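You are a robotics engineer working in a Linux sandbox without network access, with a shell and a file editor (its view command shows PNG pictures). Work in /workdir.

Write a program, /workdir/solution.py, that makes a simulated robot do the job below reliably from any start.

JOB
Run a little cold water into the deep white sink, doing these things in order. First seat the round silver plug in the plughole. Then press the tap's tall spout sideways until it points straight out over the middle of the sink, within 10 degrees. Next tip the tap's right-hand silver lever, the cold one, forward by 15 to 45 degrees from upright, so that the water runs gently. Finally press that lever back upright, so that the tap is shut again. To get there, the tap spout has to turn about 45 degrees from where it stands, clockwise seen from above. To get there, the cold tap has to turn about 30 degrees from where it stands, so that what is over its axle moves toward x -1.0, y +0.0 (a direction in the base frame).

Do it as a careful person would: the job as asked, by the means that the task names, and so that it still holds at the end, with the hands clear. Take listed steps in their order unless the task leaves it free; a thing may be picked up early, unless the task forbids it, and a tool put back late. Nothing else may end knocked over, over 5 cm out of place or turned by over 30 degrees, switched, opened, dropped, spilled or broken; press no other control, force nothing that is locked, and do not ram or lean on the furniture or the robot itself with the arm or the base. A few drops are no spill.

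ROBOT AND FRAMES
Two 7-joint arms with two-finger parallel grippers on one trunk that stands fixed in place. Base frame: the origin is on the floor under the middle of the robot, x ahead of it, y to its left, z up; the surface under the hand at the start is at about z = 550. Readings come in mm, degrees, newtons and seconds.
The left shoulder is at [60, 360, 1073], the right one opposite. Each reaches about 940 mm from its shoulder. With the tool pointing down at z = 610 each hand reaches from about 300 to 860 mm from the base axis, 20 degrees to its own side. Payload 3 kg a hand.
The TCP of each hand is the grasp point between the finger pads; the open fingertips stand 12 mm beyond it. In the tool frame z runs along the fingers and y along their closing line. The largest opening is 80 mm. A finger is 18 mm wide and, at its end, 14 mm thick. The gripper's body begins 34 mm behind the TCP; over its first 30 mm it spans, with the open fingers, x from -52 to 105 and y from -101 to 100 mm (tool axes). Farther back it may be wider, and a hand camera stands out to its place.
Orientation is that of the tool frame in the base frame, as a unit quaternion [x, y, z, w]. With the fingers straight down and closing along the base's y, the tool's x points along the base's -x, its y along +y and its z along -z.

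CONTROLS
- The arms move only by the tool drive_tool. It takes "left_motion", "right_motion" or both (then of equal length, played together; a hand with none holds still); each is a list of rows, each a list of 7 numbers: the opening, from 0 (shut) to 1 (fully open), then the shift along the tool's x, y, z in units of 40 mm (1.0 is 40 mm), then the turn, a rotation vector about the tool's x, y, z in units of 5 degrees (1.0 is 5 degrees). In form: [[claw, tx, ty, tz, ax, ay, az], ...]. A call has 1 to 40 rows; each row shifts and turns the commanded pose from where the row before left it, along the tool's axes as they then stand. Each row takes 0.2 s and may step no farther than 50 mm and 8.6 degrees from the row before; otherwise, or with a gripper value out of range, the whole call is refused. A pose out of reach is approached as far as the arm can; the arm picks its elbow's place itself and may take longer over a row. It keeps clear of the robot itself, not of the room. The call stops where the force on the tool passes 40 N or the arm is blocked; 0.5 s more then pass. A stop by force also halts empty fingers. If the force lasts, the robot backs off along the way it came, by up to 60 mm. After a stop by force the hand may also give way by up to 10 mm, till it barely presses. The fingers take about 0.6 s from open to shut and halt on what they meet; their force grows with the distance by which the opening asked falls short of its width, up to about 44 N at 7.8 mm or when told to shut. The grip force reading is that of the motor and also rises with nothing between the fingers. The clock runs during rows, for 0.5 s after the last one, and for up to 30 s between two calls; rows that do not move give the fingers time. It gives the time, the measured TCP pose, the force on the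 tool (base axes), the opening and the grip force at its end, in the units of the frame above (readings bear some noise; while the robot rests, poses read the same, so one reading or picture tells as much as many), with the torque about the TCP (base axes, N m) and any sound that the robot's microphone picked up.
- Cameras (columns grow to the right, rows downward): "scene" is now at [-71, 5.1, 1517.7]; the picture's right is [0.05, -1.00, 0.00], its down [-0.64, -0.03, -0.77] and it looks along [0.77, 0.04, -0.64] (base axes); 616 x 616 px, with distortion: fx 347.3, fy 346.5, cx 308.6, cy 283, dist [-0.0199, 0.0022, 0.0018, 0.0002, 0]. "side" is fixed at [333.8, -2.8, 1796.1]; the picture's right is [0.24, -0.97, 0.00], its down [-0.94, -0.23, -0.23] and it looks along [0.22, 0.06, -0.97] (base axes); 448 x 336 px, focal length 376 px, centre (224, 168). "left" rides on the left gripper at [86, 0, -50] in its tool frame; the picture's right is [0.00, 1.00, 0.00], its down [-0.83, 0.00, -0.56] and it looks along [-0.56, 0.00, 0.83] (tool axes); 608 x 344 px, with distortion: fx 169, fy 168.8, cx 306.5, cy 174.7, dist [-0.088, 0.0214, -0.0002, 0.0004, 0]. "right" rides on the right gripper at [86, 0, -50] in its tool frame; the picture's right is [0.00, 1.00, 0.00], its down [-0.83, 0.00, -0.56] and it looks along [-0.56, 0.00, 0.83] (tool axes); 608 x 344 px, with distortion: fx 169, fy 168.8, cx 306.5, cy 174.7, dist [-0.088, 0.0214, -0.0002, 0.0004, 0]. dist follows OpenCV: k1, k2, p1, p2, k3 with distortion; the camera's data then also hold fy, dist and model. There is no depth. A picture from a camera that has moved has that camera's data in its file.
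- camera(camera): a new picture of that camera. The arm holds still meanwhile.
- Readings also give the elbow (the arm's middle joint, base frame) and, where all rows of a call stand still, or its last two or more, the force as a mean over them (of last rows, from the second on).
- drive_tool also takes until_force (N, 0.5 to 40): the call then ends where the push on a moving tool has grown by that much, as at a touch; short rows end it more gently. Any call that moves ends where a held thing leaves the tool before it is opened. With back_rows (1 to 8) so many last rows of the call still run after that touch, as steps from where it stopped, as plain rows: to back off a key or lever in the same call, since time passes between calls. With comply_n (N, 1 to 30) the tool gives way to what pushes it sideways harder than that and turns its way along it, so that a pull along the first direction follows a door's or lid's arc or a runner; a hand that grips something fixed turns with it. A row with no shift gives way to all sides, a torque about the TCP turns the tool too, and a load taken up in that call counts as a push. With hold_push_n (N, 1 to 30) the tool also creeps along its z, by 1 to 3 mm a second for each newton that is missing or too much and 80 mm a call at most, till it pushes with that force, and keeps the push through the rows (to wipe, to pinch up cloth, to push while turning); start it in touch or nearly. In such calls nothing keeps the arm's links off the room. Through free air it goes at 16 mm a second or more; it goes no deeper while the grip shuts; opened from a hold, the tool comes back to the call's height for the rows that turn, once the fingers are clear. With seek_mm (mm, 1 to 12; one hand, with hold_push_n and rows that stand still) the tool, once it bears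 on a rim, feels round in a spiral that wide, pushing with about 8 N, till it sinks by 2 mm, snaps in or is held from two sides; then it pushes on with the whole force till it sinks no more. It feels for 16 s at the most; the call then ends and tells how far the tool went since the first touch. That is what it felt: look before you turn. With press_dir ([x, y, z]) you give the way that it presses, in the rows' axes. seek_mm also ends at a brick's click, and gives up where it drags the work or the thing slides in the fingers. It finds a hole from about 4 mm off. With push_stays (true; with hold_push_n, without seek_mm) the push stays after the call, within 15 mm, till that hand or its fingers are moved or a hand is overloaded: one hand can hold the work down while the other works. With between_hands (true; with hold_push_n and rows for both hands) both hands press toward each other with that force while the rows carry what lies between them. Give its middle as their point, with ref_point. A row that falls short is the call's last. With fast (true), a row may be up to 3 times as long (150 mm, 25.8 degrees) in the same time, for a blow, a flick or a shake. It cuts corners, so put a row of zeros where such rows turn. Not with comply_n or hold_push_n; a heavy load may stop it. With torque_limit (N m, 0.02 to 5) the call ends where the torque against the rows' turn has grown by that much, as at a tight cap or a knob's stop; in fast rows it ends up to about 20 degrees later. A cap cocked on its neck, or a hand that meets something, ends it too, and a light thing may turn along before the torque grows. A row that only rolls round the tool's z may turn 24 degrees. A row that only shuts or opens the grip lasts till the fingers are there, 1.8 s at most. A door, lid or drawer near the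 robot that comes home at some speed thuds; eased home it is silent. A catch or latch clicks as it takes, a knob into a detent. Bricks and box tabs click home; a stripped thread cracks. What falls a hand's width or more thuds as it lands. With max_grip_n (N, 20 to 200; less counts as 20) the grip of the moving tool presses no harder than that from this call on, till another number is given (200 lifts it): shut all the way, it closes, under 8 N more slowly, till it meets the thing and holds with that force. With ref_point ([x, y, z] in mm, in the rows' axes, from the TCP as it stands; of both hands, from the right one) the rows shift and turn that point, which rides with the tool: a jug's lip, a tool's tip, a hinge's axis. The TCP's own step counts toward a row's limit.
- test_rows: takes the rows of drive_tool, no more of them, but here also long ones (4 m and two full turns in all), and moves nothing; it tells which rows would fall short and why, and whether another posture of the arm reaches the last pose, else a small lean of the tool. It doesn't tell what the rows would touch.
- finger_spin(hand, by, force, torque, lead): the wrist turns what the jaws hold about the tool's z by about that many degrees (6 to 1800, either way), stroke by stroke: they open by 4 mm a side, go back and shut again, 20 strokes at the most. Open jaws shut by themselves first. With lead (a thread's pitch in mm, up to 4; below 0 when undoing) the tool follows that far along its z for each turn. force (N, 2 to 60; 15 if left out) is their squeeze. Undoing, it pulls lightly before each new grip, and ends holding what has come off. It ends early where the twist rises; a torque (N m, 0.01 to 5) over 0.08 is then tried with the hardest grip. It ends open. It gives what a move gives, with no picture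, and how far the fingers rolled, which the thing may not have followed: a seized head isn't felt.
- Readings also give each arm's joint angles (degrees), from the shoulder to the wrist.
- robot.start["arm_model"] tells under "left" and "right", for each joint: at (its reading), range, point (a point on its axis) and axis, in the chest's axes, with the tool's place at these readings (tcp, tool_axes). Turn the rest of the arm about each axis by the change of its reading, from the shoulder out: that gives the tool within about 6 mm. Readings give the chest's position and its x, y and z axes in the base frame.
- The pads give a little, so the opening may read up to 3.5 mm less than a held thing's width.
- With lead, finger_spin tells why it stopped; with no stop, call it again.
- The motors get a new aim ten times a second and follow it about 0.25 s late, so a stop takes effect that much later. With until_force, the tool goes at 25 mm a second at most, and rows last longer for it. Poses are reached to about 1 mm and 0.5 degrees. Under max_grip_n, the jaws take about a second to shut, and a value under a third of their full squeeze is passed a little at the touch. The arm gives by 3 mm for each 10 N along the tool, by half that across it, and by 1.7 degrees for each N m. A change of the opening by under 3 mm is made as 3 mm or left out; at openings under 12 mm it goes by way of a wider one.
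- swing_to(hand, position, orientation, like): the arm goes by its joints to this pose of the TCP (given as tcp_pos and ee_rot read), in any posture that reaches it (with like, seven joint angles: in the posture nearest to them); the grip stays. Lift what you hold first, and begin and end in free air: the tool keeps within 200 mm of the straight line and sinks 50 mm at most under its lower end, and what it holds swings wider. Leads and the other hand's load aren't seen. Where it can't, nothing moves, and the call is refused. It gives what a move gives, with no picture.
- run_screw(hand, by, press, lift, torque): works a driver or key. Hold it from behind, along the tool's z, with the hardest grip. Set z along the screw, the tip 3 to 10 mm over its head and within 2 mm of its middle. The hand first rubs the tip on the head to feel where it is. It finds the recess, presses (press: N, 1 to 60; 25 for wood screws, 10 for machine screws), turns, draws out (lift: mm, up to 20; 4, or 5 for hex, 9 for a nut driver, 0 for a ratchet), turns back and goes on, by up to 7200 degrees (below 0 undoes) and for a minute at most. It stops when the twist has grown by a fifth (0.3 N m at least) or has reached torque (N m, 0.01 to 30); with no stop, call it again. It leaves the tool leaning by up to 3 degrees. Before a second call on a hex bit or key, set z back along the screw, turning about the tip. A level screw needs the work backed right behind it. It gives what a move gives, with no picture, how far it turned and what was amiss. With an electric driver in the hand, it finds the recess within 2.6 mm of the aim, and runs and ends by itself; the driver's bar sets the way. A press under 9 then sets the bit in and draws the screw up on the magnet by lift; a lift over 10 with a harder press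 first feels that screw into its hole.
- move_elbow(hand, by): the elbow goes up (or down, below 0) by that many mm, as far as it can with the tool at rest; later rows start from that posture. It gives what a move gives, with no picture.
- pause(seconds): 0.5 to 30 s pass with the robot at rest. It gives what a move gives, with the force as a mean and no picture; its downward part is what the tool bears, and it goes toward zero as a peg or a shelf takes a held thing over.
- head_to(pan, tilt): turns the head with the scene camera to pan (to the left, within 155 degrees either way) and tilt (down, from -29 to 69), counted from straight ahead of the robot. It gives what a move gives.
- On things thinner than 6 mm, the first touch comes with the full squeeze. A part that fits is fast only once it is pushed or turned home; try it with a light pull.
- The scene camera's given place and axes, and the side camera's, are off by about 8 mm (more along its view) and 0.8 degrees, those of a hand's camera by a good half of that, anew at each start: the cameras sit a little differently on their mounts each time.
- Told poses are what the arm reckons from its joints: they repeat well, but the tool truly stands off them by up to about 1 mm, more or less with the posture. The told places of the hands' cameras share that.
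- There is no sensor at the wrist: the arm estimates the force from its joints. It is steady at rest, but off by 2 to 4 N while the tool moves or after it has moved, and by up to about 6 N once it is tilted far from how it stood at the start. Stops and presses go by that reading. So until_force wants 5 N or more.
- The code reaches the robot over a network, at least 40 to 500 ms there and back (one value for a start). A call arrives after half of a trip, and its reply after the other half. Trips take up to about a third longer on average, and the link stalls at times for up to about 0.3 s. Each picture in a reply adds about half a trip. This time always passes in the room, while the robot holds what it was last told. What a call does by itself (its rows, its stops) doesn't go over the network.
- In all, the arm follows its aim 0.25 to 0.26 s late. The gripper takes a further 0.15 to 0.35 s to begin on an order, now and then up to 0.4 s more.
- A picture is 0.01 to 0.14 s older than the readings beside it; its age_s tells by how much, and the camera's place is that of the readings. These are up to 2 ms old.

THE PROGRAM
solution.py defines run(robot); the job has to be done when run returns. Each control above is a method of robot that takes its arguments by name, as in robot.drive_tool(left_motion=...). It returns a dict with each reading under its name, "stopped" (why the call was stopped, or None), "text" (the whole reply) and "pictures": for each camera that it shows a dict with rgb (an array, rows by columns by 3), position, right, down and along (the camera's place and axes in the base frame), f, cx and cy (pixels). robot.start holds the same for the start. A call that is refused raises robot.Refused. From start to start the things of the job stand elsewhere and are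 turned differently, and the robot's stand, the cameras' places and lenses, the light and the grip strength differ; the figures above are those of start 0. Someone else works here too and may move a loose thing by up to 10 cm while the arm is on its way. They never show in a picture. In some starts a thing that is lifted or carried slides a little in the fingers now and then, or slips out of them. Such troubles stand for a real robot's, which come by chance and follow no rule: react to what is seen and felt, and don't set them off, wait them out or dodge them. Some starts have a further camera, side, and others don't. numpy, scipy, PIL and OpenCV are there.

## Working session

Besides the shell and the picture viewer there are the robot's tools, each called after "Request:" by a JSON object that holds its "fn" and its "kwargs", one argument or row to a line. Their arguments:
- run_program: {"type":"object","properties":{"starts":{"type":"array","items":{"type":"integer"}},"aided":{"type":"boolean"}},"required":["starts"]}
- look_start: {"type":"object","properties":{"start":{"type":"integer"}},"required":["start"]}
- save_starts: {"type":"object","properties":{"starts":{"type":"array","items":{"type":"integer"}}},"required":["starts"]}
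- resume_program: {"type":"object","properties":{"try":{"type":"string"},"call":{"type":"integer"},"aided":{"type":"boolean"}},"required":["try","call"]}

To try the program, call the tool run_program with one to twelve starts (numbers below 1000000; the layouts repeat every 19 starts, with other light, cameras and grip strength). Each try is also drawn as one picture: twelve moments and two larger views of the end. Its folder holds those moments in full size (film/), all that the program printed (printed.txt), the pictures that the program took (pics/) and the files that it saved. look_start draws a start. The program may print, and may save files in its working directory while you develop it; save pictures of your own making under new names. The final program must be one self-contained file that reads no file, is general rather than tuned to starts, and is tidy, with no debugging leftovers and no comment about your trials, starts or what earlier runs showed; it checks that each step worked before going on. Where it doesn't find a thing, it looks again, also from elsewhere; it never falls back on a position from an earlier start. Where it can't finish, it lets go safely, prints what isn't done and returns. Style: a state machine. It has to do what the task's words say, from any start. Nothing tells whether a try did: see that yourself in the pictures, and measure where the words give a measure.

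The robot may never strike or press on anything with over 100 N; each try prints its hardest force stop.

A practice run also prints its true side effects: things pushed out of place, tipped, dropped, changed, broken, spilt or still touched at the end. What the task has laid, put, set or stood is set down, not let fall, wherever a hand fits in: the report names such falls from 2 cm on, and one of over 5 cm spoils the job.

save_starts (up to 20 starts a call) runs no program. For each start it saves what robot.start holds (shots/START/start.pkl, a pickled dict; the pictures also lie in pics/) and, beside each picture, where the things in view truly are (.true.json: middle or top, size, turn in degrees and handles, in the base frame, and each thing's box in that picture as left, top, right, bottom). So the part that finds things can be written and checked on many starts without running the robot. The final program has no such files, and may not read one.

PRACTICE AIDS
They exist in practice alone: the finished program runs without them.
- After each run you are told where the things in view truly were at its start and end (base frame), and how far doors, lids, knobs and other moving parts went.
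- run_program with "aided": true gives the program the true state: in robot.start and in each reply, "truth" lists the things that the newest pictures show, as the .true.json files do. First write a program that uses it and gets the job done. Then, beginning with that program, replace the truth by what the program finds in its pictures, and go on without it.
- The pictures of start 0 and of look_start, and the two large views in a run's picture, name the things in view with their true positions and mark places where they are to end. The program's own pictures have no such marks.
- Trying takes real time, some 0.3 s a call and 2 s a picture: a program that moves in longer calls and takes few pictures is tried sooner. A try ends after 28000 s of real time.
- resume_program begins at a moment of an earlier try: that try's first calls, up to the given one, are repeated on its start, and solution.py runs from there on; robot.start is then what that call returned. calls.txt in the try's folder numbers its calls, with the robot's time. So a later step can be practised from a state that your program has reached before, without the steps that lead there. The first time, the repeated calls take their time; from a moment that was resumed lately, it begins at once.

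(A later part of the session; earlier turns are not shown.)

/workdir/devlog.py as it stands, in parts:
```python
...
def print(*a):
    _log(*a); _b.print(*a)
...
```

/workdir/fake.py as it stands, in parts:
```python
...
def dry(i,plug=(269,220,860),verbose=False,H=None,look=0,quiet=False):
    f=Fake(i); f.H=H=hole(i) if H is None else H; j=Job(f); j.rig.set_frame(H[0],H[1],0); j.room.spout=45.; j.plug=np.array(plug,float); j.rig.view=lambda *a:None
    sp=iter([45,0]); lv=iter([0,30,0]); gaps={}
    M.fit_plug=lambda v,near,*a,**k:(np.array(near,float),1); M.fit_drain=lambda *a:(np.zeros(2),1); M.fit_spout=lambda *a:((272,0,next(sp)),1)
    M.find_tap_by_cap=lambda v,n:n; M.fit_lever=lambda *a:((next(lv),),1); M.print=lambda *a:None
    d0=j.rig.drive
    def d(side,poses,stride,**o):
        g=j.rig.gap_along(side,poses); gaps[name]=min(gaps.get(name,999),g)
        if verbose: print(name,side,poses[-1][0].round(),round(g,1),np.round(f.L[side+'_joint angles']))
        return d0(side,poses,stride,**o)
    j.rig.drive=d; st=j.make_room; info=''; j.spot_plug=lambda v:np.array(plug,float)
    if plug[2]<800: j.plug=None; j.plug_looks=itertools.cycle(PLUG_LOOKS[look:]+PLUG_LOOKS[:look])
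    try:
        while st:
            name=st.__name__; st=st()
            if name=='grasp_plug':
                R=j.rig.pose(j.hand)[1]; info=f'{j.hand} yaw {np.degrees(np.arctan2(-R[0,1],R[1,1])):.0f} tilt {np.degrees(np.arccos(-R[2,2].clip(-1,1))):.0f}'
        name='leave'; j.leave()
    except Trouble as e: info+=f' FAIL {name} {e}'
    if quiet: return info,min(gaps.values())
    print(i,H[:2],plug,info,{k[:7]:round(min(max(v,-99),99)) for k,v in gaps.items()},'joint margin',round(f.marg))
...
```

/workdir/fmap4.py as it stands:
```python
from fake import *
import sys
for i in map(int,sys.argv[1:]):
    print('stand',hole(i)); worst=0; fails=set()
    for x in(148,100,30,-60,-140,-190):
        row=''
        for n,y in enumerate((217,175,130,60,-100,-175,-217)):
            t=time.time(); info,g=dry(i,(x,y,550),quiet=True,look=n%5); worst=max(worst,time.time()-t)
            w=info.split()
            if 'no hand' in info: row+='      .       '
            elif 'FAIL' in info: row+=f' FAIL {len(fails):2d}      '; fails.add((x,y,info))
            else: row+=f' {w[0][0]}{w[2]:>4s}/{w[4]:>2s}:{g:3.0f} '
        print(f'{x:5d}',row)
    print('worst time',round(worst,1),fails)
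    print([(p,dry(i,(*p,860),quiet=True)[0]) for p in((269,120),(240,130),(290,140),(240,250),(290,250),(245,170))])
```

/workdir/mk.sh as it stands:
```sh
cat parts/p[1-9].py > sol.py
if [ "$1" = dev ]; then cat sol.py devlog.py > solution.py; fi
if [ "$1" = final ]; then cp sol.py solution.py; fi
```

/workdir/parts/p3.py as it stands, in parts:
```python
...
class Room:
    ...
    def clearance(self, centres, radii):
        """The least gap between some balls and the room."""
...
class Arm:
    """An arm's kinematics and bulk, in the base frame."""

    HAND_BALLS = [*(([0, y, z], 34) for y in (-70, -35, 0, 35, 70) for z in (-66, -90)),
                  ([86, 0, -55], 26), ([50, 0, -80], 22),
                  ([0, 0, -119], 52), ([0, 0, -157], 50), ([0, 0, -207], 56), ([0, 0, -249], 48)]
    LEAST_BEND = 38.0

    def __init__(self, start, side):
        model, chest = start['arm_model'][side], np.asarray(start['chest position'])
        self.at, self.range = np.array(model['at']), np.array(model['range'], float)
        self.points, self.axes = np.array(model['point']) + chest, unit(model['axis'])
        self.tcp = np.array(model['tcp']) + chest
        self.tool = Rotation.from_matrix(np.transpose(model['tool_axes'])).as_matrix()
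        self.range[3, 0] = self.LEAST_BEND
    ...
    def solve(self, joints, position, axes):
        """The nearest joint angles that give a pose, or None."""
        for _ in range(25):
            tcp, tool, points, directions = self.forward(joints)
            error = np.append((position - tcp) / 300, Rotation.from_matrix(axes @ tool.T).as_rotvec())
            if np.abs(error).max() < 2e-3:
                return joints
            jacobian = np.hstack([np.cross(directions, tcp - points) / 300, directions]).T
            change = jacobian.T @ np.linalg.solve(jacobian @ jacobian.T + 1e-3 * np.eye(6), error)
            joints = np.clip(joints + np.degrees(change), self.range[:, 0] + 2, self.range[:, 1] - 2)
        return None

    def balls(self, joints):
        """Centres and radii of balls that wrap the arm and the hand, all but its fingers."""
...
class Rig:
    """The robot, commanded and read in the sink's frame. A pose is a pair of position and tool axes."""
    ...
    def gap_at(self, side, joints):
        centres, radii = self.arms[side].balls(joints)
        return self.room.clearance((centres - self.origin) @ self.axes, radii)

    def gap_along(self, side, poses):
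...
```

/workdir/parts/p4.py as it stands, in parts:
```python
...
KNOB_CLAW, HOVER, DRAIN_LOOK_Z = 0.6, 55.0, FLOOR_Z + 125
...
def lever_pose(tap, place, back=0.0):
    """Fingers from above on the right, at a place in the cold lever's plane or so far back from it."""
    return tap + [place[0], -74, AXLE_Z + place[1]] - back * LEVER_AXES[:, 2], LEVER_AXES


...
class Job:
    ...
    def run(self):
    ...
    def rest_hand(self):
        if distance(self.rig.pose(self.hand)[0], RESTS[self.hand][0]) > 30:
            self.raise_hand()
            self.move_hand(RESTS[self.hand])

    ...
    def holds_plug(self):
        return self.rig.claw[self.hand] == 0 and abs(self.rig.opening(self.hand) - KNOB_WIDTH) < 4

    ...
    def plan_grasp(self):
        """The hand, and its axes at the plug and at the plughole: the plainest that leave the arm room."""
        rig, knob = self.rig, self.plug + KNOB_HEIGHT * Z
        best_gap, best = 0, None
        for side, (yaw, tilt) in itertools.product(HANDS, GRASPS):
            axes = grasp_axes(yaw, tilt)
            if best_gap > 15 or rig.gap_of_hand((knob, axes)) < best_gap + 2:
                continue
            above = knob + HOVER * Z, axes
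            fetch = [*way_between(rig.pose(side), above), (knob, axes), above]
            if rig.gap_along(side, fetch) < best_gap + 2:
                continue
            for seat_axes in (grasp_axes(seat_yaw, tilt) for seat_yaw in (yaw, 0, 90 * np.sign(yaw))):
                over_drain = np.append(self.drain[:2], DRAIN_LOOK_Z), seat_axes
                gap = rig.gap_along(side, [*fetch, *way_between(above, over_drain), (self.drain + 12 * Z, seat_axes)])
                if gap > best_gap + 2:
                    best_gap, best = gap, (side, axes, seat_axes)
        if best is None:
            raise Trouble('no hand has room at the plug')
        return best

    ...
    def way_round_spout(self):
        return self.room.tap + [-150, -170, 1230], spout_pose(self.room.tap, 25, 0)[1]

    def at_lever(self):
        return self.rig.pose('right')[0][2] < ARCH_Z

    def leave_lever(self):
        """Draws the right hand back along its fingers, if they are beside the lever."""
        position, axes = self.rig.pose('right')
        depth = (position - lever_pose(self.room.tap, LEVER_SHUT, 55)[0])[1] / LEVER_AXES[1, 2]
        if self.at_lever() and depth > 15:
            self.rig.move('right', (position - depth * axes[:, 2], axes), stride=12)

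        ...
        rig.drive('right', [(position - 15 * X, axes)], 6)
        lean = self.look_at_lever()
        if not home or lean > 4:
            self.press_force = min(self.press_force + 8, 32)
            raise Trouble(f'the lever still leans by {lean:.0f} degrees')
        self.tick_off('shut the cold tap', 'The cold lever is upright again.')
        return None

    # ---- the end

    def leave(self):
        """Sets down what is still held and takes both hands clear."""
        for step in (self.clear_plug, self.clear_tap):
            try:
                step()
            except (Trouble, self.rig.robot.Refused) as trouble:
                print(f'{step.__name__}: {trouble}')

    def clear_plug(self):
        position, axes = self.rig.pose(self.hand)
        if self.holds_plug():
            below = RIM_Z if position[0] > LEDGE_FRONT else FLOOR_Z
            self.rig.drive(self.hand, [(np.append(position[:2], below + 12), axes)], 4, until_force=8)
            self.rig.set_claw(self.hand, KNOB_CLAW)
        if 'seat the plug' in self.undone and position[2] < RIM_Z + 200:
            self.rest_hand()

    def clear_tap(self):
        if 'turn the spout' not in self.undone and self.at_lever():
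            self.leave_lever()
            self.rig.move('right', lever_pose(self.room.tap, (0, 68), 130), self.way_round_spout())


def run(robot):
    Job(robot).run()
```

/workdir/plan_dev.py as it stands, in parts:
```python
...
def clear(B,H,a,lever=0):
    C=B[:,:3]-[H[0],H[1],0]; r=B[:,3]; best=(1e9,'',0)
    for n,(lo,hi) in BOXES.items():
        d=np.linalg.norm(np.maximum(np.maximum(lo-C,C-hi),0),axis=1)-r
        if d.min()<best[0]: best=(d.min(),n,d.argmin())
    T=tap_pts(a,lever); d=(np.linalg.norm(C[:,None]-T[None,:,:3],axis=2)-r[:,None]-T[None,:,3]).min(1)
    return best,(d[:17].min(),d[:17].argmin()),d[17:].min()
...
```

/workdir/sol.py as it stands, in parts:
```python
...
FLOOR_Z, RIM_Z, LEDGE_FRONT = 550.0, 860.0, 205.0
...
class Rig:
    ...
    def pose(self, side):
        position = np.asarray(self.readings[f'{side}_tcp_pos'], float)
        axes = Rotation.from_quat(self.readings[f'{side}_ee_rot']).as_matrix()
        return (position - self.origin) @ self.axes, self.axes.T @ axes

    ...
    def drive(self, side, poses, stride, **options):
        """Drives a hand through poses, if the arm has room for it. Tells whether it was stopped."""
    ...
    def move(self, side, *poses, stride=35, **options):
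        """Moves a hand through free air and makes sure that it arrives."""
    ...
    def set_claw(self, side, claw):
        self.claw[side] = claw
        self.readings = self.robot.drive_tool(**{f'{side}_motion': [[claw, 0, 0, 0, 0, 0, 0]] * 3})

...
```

```bash
cd /workdir; python - <<'EOF'
p=open('parts/p4.py').read()
a=p.index('    # ---- the end'); b=p.index('def run(robot)')
p=p[:a]+'''    # ---- the end

    def leave(self):
        """Sets down what is still held and takes the hand that worked last clear."""
        try:
            if 'seat the plug' in self.undone:
                self.leave_plug()
            elif self.at_lever():
                self.leave_lever()
                self.rig.move('right', lever_pose(self.room.tap, (0, 68), 130), self.way_round_spout())
        except (Trouble, self.rig.robot.Refused) as trouble:
            print(f'leave: {trouble}')

    def leave_plug(self):
        position, axes = self.rig.pose(self.hand)
        if self.holds_plug():
            below = RIM_Z if position[0] > LEDGE_FRONT else FLOOR_Z
            self.rig.drive(self.hand, [(np.append(position[:2], below + 12), axes)], 4, until_force=8)
            self.rig.set_claw(self.hand, KNOB_CLAW)
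        if position[2] < RIM_Z + 200:
            self.rest_hand()


'''+p[b:]
open('parts/p4.py','w').write(p)
EOF
sh mk.sh dev; python fmap4.py 0 18 > /tmp/f0.txt 2>&1 & python fmap4.py 1 4 > /tmp/f1.txt 2>&1; wait; cat /tmp/f0.txt /tmp/f1.txt
```

```text
stand [465.   0. 550.]
  148       .             .        r   0/16:  8  l  -0/16:  8  l  -0/16:  8       .             .       
  100       .        r  40/25:  8  l  -0/ 0:  8  l  -0/ 0:  8  l  -0/ 0:  8  l -40/21:  6       .       
   30  r  80/25:  8  l 100/ 0:  8  l  -0/ 0:  8  l  -0/ 0:  8  l  -0/ 0:  8  l -80/ 0:  8  l -80/25:  8 
  -60  r  80/25:  8  l 100/ 0:  8  l  40/ 0:  8  l  -0/ 0:  8  l  -0/ 0:  8  l -80/ 0:  8  l -80/25:  8 
 -140       .        r 140/25:  8  r 178/16:  8  l-178/ 0:  8  l-178/ 0:  8  l-140/25:  8       .       
 -190       .             .             .             .        l-178/25:  8       .             .       
worst time 3.6 set()
[((269, 120), 'left yaw -60 tilt 16'), ((240, 130), 'left yaw -20 tilt 8'), ((290, 140), 'left yaw -60 tilt 8'), ((240, 250), 'left yaw -0 tilt 0'), ((290, 250), 'left yaw -0 tilt 0'), ((245, 170), 'left yaw -20 tilt 0')]
stand [515.  50. 550.]
  148       .             .        l  -0/ 8:  8  l  -0/16:  8  l  -0/16:  8       .             .       
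  100       .        FAIL  0       l  -0/ 0:  8  l  -0/ 0:  8  l  -0/ 0:  8  l -40/25:  8       .       
   30  l  80/21:  8  l 100/ 0:  8  l  -0/ 0:  8  l  -0/ 0:  8  l  -0/ 0:  8  l -80/ 0:  8  l -80/25:  8 
  -60  r  80/25:  8  l 100/ 0:  8  l  20/ 0:  8  l  -0/ 0:  8  l  -0/ 0:  8  l -80/ 0:  8  l -80/25:  8 
 -140       .        r 140/25:  8  r 160/16:  8  l-178/16:  8  l-178/ 8:  8  l-140/25:  8       .       
 -190       .             .        r 178/25:  6  r 178/25:  6  l-178/25:  8       .             .       
worst time 3.1 {(100, 175, ' FAIL grasp_plug the left arm has no clear way')}
[((269, 120), 'left yaw -60 tilt 16'), ((240, 130), 'left yaw -20 tilt 8'), ((290, 140), 'left yaw -60 tilt 8'), ((240, 250), 'left yaw -0 tilt 0'), ((290, 250), 'left yaw -0 tilt 0'), ((245, 170), 'left yaw -20 tilt 0')]
stand [ 565. -100.  550.]
  148       .             .        r  -0/16:  8  l  -0/16:  8  r  -0/16:  8       .             .       
  100       .        l  40/25:  8  l  -0/ 0:  8  l  -0/ 0:  8  r  -0/ 0:  8  FAIL  0            .       
Traceback (most recent call last):
  File "/workdir/fmap4.py", line 8, in <module>
    t=time.time(); info,g=dry(i,(x,y,550),quiet=True,look=n%5); worst=max(worst,time.time()-t)
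                          ~~~^^^^^^^^^^^^^^^^^^^^^^^^^^^^^^^^^
  File "/workdir/fake.py", line 32, in dry
    name=st.__name__; st=st()
                         ~~^^
  File "/workdir/sol.py", line 672, in grasp_plug
    self.move_hand((self.plug + (KNOB_HEIGHT + HOVER) * Z, axes))
    ~~~~~~~~~~~~~~^^^^^^^^^^^^^^^^^^^^^^^^^^^^^^^^^^^^^^^^^^^^^^^
  File "/workdir/sol.py", line 605, in move_hand
    self.rig.move(self.hand, *way_between(self.rig.pose(self.hand), pose))
    ~~~~~~~~~~~~~^^^^^^^^^^^^^^^^^^^^^^^^^^^^^^^^^^^^^^^^^^^^^^^^^^^^^^^^^
  File "/workdir/sol.py", line 460, in move
    if self.drive(side, way, stride, **options):
       ~~~~~~~~~~^^^^^^^^^^^^^^^^^^^^^^^^^^^^^^
  File "/workdir/fake.py", line 27, in d
    return d0(side,poses,stride,**o)
  File "/workdir/sol.py", line 452, in drive
    self.readings = self.robot.drive_tool(**{f'{side}_motion': rows[first:first + 40]}, **options)
                    ~~~~~~~~~~~~~~~~~~~~~^^^^^^^^^^^^^^^^^^^^^^^^^^^^^^^^^^^^^^^^^^^^^^^^^^^^^^^^^
  File "/workdir/fake.py", line 14, in drive_tool
    s.marg=min(s.marg,np.minimum(q-s.arms[h].range[:,0],s.arms[h].range[:,1]-q).min())
                                 ~^~~~~~~~~~~~~~~~~~~~~
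TypeError: unsupported operand type(s) for -: 'NoneType' and 'float'
```

```bash
cd /workdir; cat > /tmp/d.py <<'EOF'
import sys; sys.path.insert(0,'/workdir')
from fake import *
for i,p,l in((1,(30,217,550),0),(1,(30,175,550),1),(1,(30,-175,550),0),(1,(30,-217,550),1),(1,(100,-175,550),0),(18,(100,175,550),1)):
    try: dry(i,p,look=l)
    except TypeError:
        try: dry(i,p,look=l,verbose=True)
        except TypeError: print('None',p)
EOF
python /tmp/d.py
```

```text
1 [ 565. -100.] (30, 217, 550) right yaw 80 tilt 25 {'make_ro': 99, 'find_pl': 94, 'grasp_p': 18, 'carry_p': 44, 'seat_pl': 62, 'check_p': 84, 'clear_b': 86, 'turn_sp': 20, 'open_ta': 8, 'shut_ta': 20, 'leave': 41} joint margin 16
make_room right [ -50. -330. 1250.] 186.3 [  2. -11.   1. 104.   0.  87.   3.]
make_room left [ -97.  190. 1080.] 155.7 [ 20. -17.   8. 112.   2.  84.  28.]
find_plug left [-80.   0. 930.] 132.0 [ 22. -11.  11. 129.   2.  61.  32.]
grasp_plug left [ 30. 175. 628.] 21.8 [ 31.  24.  17. 109.  -9.  48.  53.]
None (30, 175, 550)
1 [ 565. -100.] (30, -175, 550) right yaw -80 tilt 0 {'make_ro': 99, 'find_pl': 94, 'grasp_p': 17, 'carry_p': 41, 'seat_pl': 84, 'check_p': 86, 'clear_b': 90, 'turn_sp': 20, 'open_ta': 8, 'shut_ta': 20, 'leave': 41} joint margin 13
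1 [ 565. -100.] (30, -217, 550) right yaw -80 tilt 21 {'make_ro': 99, 'find_pl': 99, 'grasp_p': 14, 'carry_p': 40, 'seat_pl': 43, 'check_p': 49, 'clear_b': 62, 'turn_sp': 20, 'open_ta': 8, 'shut_ta': 20, 'leave': 41} joint margin 2
1 [ 565. -100.] (100, -175, 550)  FAIL grasp_plug the right arm has no clear way {'make_ro': 99, 'find_pl': 94, 'grasp_p': -99} joint margin 2
18 [515.  50.] (100, 175, 550)  FAIL grasp_plug the left arm has no clear way {'make_ro': 99, 'find_pl': 99, 'grasp_p': -99} joint margin 2
```

```bash
cd /workdir; python - <<'EOF'
p=open('parts/p3.py').read()
p=p.replace("""            joints = np.clip(joints + np.degrees(change), self.range[:, 0] + 2, self.range[:, 1] - 2)
        return None
""","""            joints = joints + np.degrees(change)
        return None

    def slack(self, joints):
        \"\"\"How far the joints stay from the ends of their ranges.\"\"\"
        return float(np.minimum(joints - self.range[:, 0], self.range[:, 1] - joints).min())
""")
p=p.replace("""        centres, radii = self.arms[side].balls(joints)
        return self.room.clearance((centres - self.origin) @ self.axes, radii)
""","""        \"\"\"The gap between arm and room. A joint near the end of its range counts as a narrow gap, too.\"\"\"
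        arm = self.arms[side]
        centres, radii = arm.balls(joints)
        return min(self.room.clearance((centres - self.origin) @ self.axes, radii), self.LEAST_GAP + arm.slack(joints))
""")
p=p.replace("LEAST_BEND = 38.0","LEAST_BEND = 34.0")
open('parts/p3.py','w').write(p)
p=open('parts/p4.py').read()
p=p.replace("best_gap, best = 0, None","best_gap, best = Rig.LEAST_GAP, None")
open('parts/p4.py','w').write(p)
p=open('fake.py').read()
p=p.replace("return info,min(gaps.values())","return info,min(v for k,v in gaps.items() if 'tap' not in k)")
open('fake.py','w').write(p)
EOF
sh mk.sh dev; python fmap4.py 0 18 > /tmp/f0.txt 2>&1 & python fmap4.py 1 4 > /tmp/f1.txt 2>&1; wait; cat /tmp/f0.txt /tmp/f1.txt; python fake.py | cut -c1-200 | grep -c FAIL
```

```text
stand [465.   0. 550.]
  148       .             .        r   0/16: 19  l  -0/16: 20  l  -0/16: 20       .             .       
  100       .        r  40/25:  9  l  -0/ 0: 20  l  -0/ 0: 20  l  -0/ 0: 20       .             .       
   30  r  80/25: 18  r  80/ 0: 20  l  -0/ 0: 16  l  -0/ 0: 20  l  -0/ 0: 20  l -80/ 0: 20  l -80/25: 18 
  -60  r  80/25: 18  r  80/ 0: 20  l  40/ 0: 20  l  -0/ 0: 20  l  -0/ 0: 20  l -80/ 0: 20  l -80/25: 17 
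 -140       .        r 140/25:  9  r 178/16: 19  l-178/ 0: 20  l-178/ 0: 17  l-140/25:  9       .       
 -190       .             .             .             .        l-178/25: 20       .             .       
worst time 2.5 set()
[((269, 120), 'left yaw -60 tilt 16'), ((240, 130), 'left yaw -20 tilt 8'), ((290, 140), 'left yaw -60 tilt 8'), ((240, 250), 'left yaw -0 tilt 0'), ((290, 250), 'left yaw -0 tilt 0'), ((245, 170), 'left yaw -20 tilt 0')]
stand [515.  50. 550.]
  148       .             .        l  -0/ 8:  8  l  -0/16: 20  l  -0/16: 20       .             .       
  100       .             .        l  -0/ 0: 20  l  -0/ 0: 20  l  -0/ 0: 20  l -40/25:  8       .       
   30       .        r  60/16: 13  l  -0/ 0: 20  l  -0/ 0: 20  l  -0/ 0: 20  l -80/ 0: 20  l -80/25: 18 
  -60  r  80/25: 16  r  80/ 0: 20  l  20/ 0: 19  l  -0/ 0: 20  l  -0/ 0: 20  l -80/ 0: 20  l -80/25: 18 
 -140       .        r 140/25:  9  r 160/16: 17  l-178/16: 16  l-178/ 8: 16  l-140/25:  9       .       
 -190       .             .             .             .        l-178/25: 16       .             .       
worst time 2.2 set()
[((269, 120), 'left yaw -60 tilt 16'), ((240, 130), 'left yaw -20 tilt 8'), ((290, 140), 'left yaw -60 tilt 8'), ((240, 250), 'left yaw -0 tilt 0'), ((290, 250), 'left yaw -0 tilt 0'), ((245, 170), 'left yaw -20 tilt 0')]
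stand [ 565. -100.  550.]
  148       .             .        r  -0/16: 15  r  -0/16: 20  r  -0/16: 20       .             .       
  100       .        l  40/25:  9  l  -0/ 0: 20  l  -0/ 0: 18  r  -0/ 0: 20       .             .       
   30  r  80/25: 18  r  80/ 0: 20  l  -0/ 0: 19  l  -0/ 0: 20  r  -0/ 0: 20  r -80/ 0: 17       .       
  -60  r 100/25: 18  r  80/ 0: 20  l  40/ 0: 20  l  -0/ 0: 20  l  -0/ 0: 15  r -80/ 0:  9       .       
 -140       .        r 140/25:  9  r 160/21: 20  l-178/16: 20  l-160/16: 16  l-140/25:  8       .       
 -190       .             .             .             .        l-178/25:  7       .             .       
worst time 2.6 set()
[((269, 120), 'left yaw -60 tilt 21'), ((240, 130), 'left yaw -20 tilt 8'), ((290, 140), 'left yaw -40 tilt 21'), ((240, 250), 'left yaw 0 tilt 0'), ((290, 250), 'left yaw -0 tilt 8'), ((245, 170), 'left yaw -20 tilt 8')]
stand [ 465. -100.  550.]
  148       .             .        r  -0/16:  8  l  -0/16: 20  r   0/16: 13       .             .       
  100       .        r  40/25:  8  l  -0/ 0: 19  l  -0/ 0: 20  l -20/16: 17       .             .       
   30  r  80/25: 18  r  80/ 0: 20  l  20/ 0: 18  l  -0/ 0: 20  l  -0/ 0: 20  l -60/16: 12       .       
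  -60  r  80/21: 14  r  80/ 0: 20  l  40/ 0: 16  l  -0/ 0: 20  l  -0/ 0: 20  l -80/ 0: 17  l -80/21: 13 
 -140       .        r 120/25: 20  r 140/21: 20  l-160/16: 16  l-140/16: 17  l-140/25:  9       .       
 -190       .             .             .             .        l-178/25: 17       .             .       
worst time 2.4 set()
[((269, 120), 'left yaw -60 tilt 16'), ((240, 130), 'left yaw -20 tilt 8'), ((290, 140), 'left yaw -60 tilt 8'), ((240, 250), 'left yaw -0 tilt 0'), ((290, 250), 'left yaw -0 tilt 0'), ((245, 170), 'left yaw -20 tilt 0')]
0
```

```bash
cd /workdir; sh mk.sh dev; python -c "import solution"
```

```text
(no output)
```

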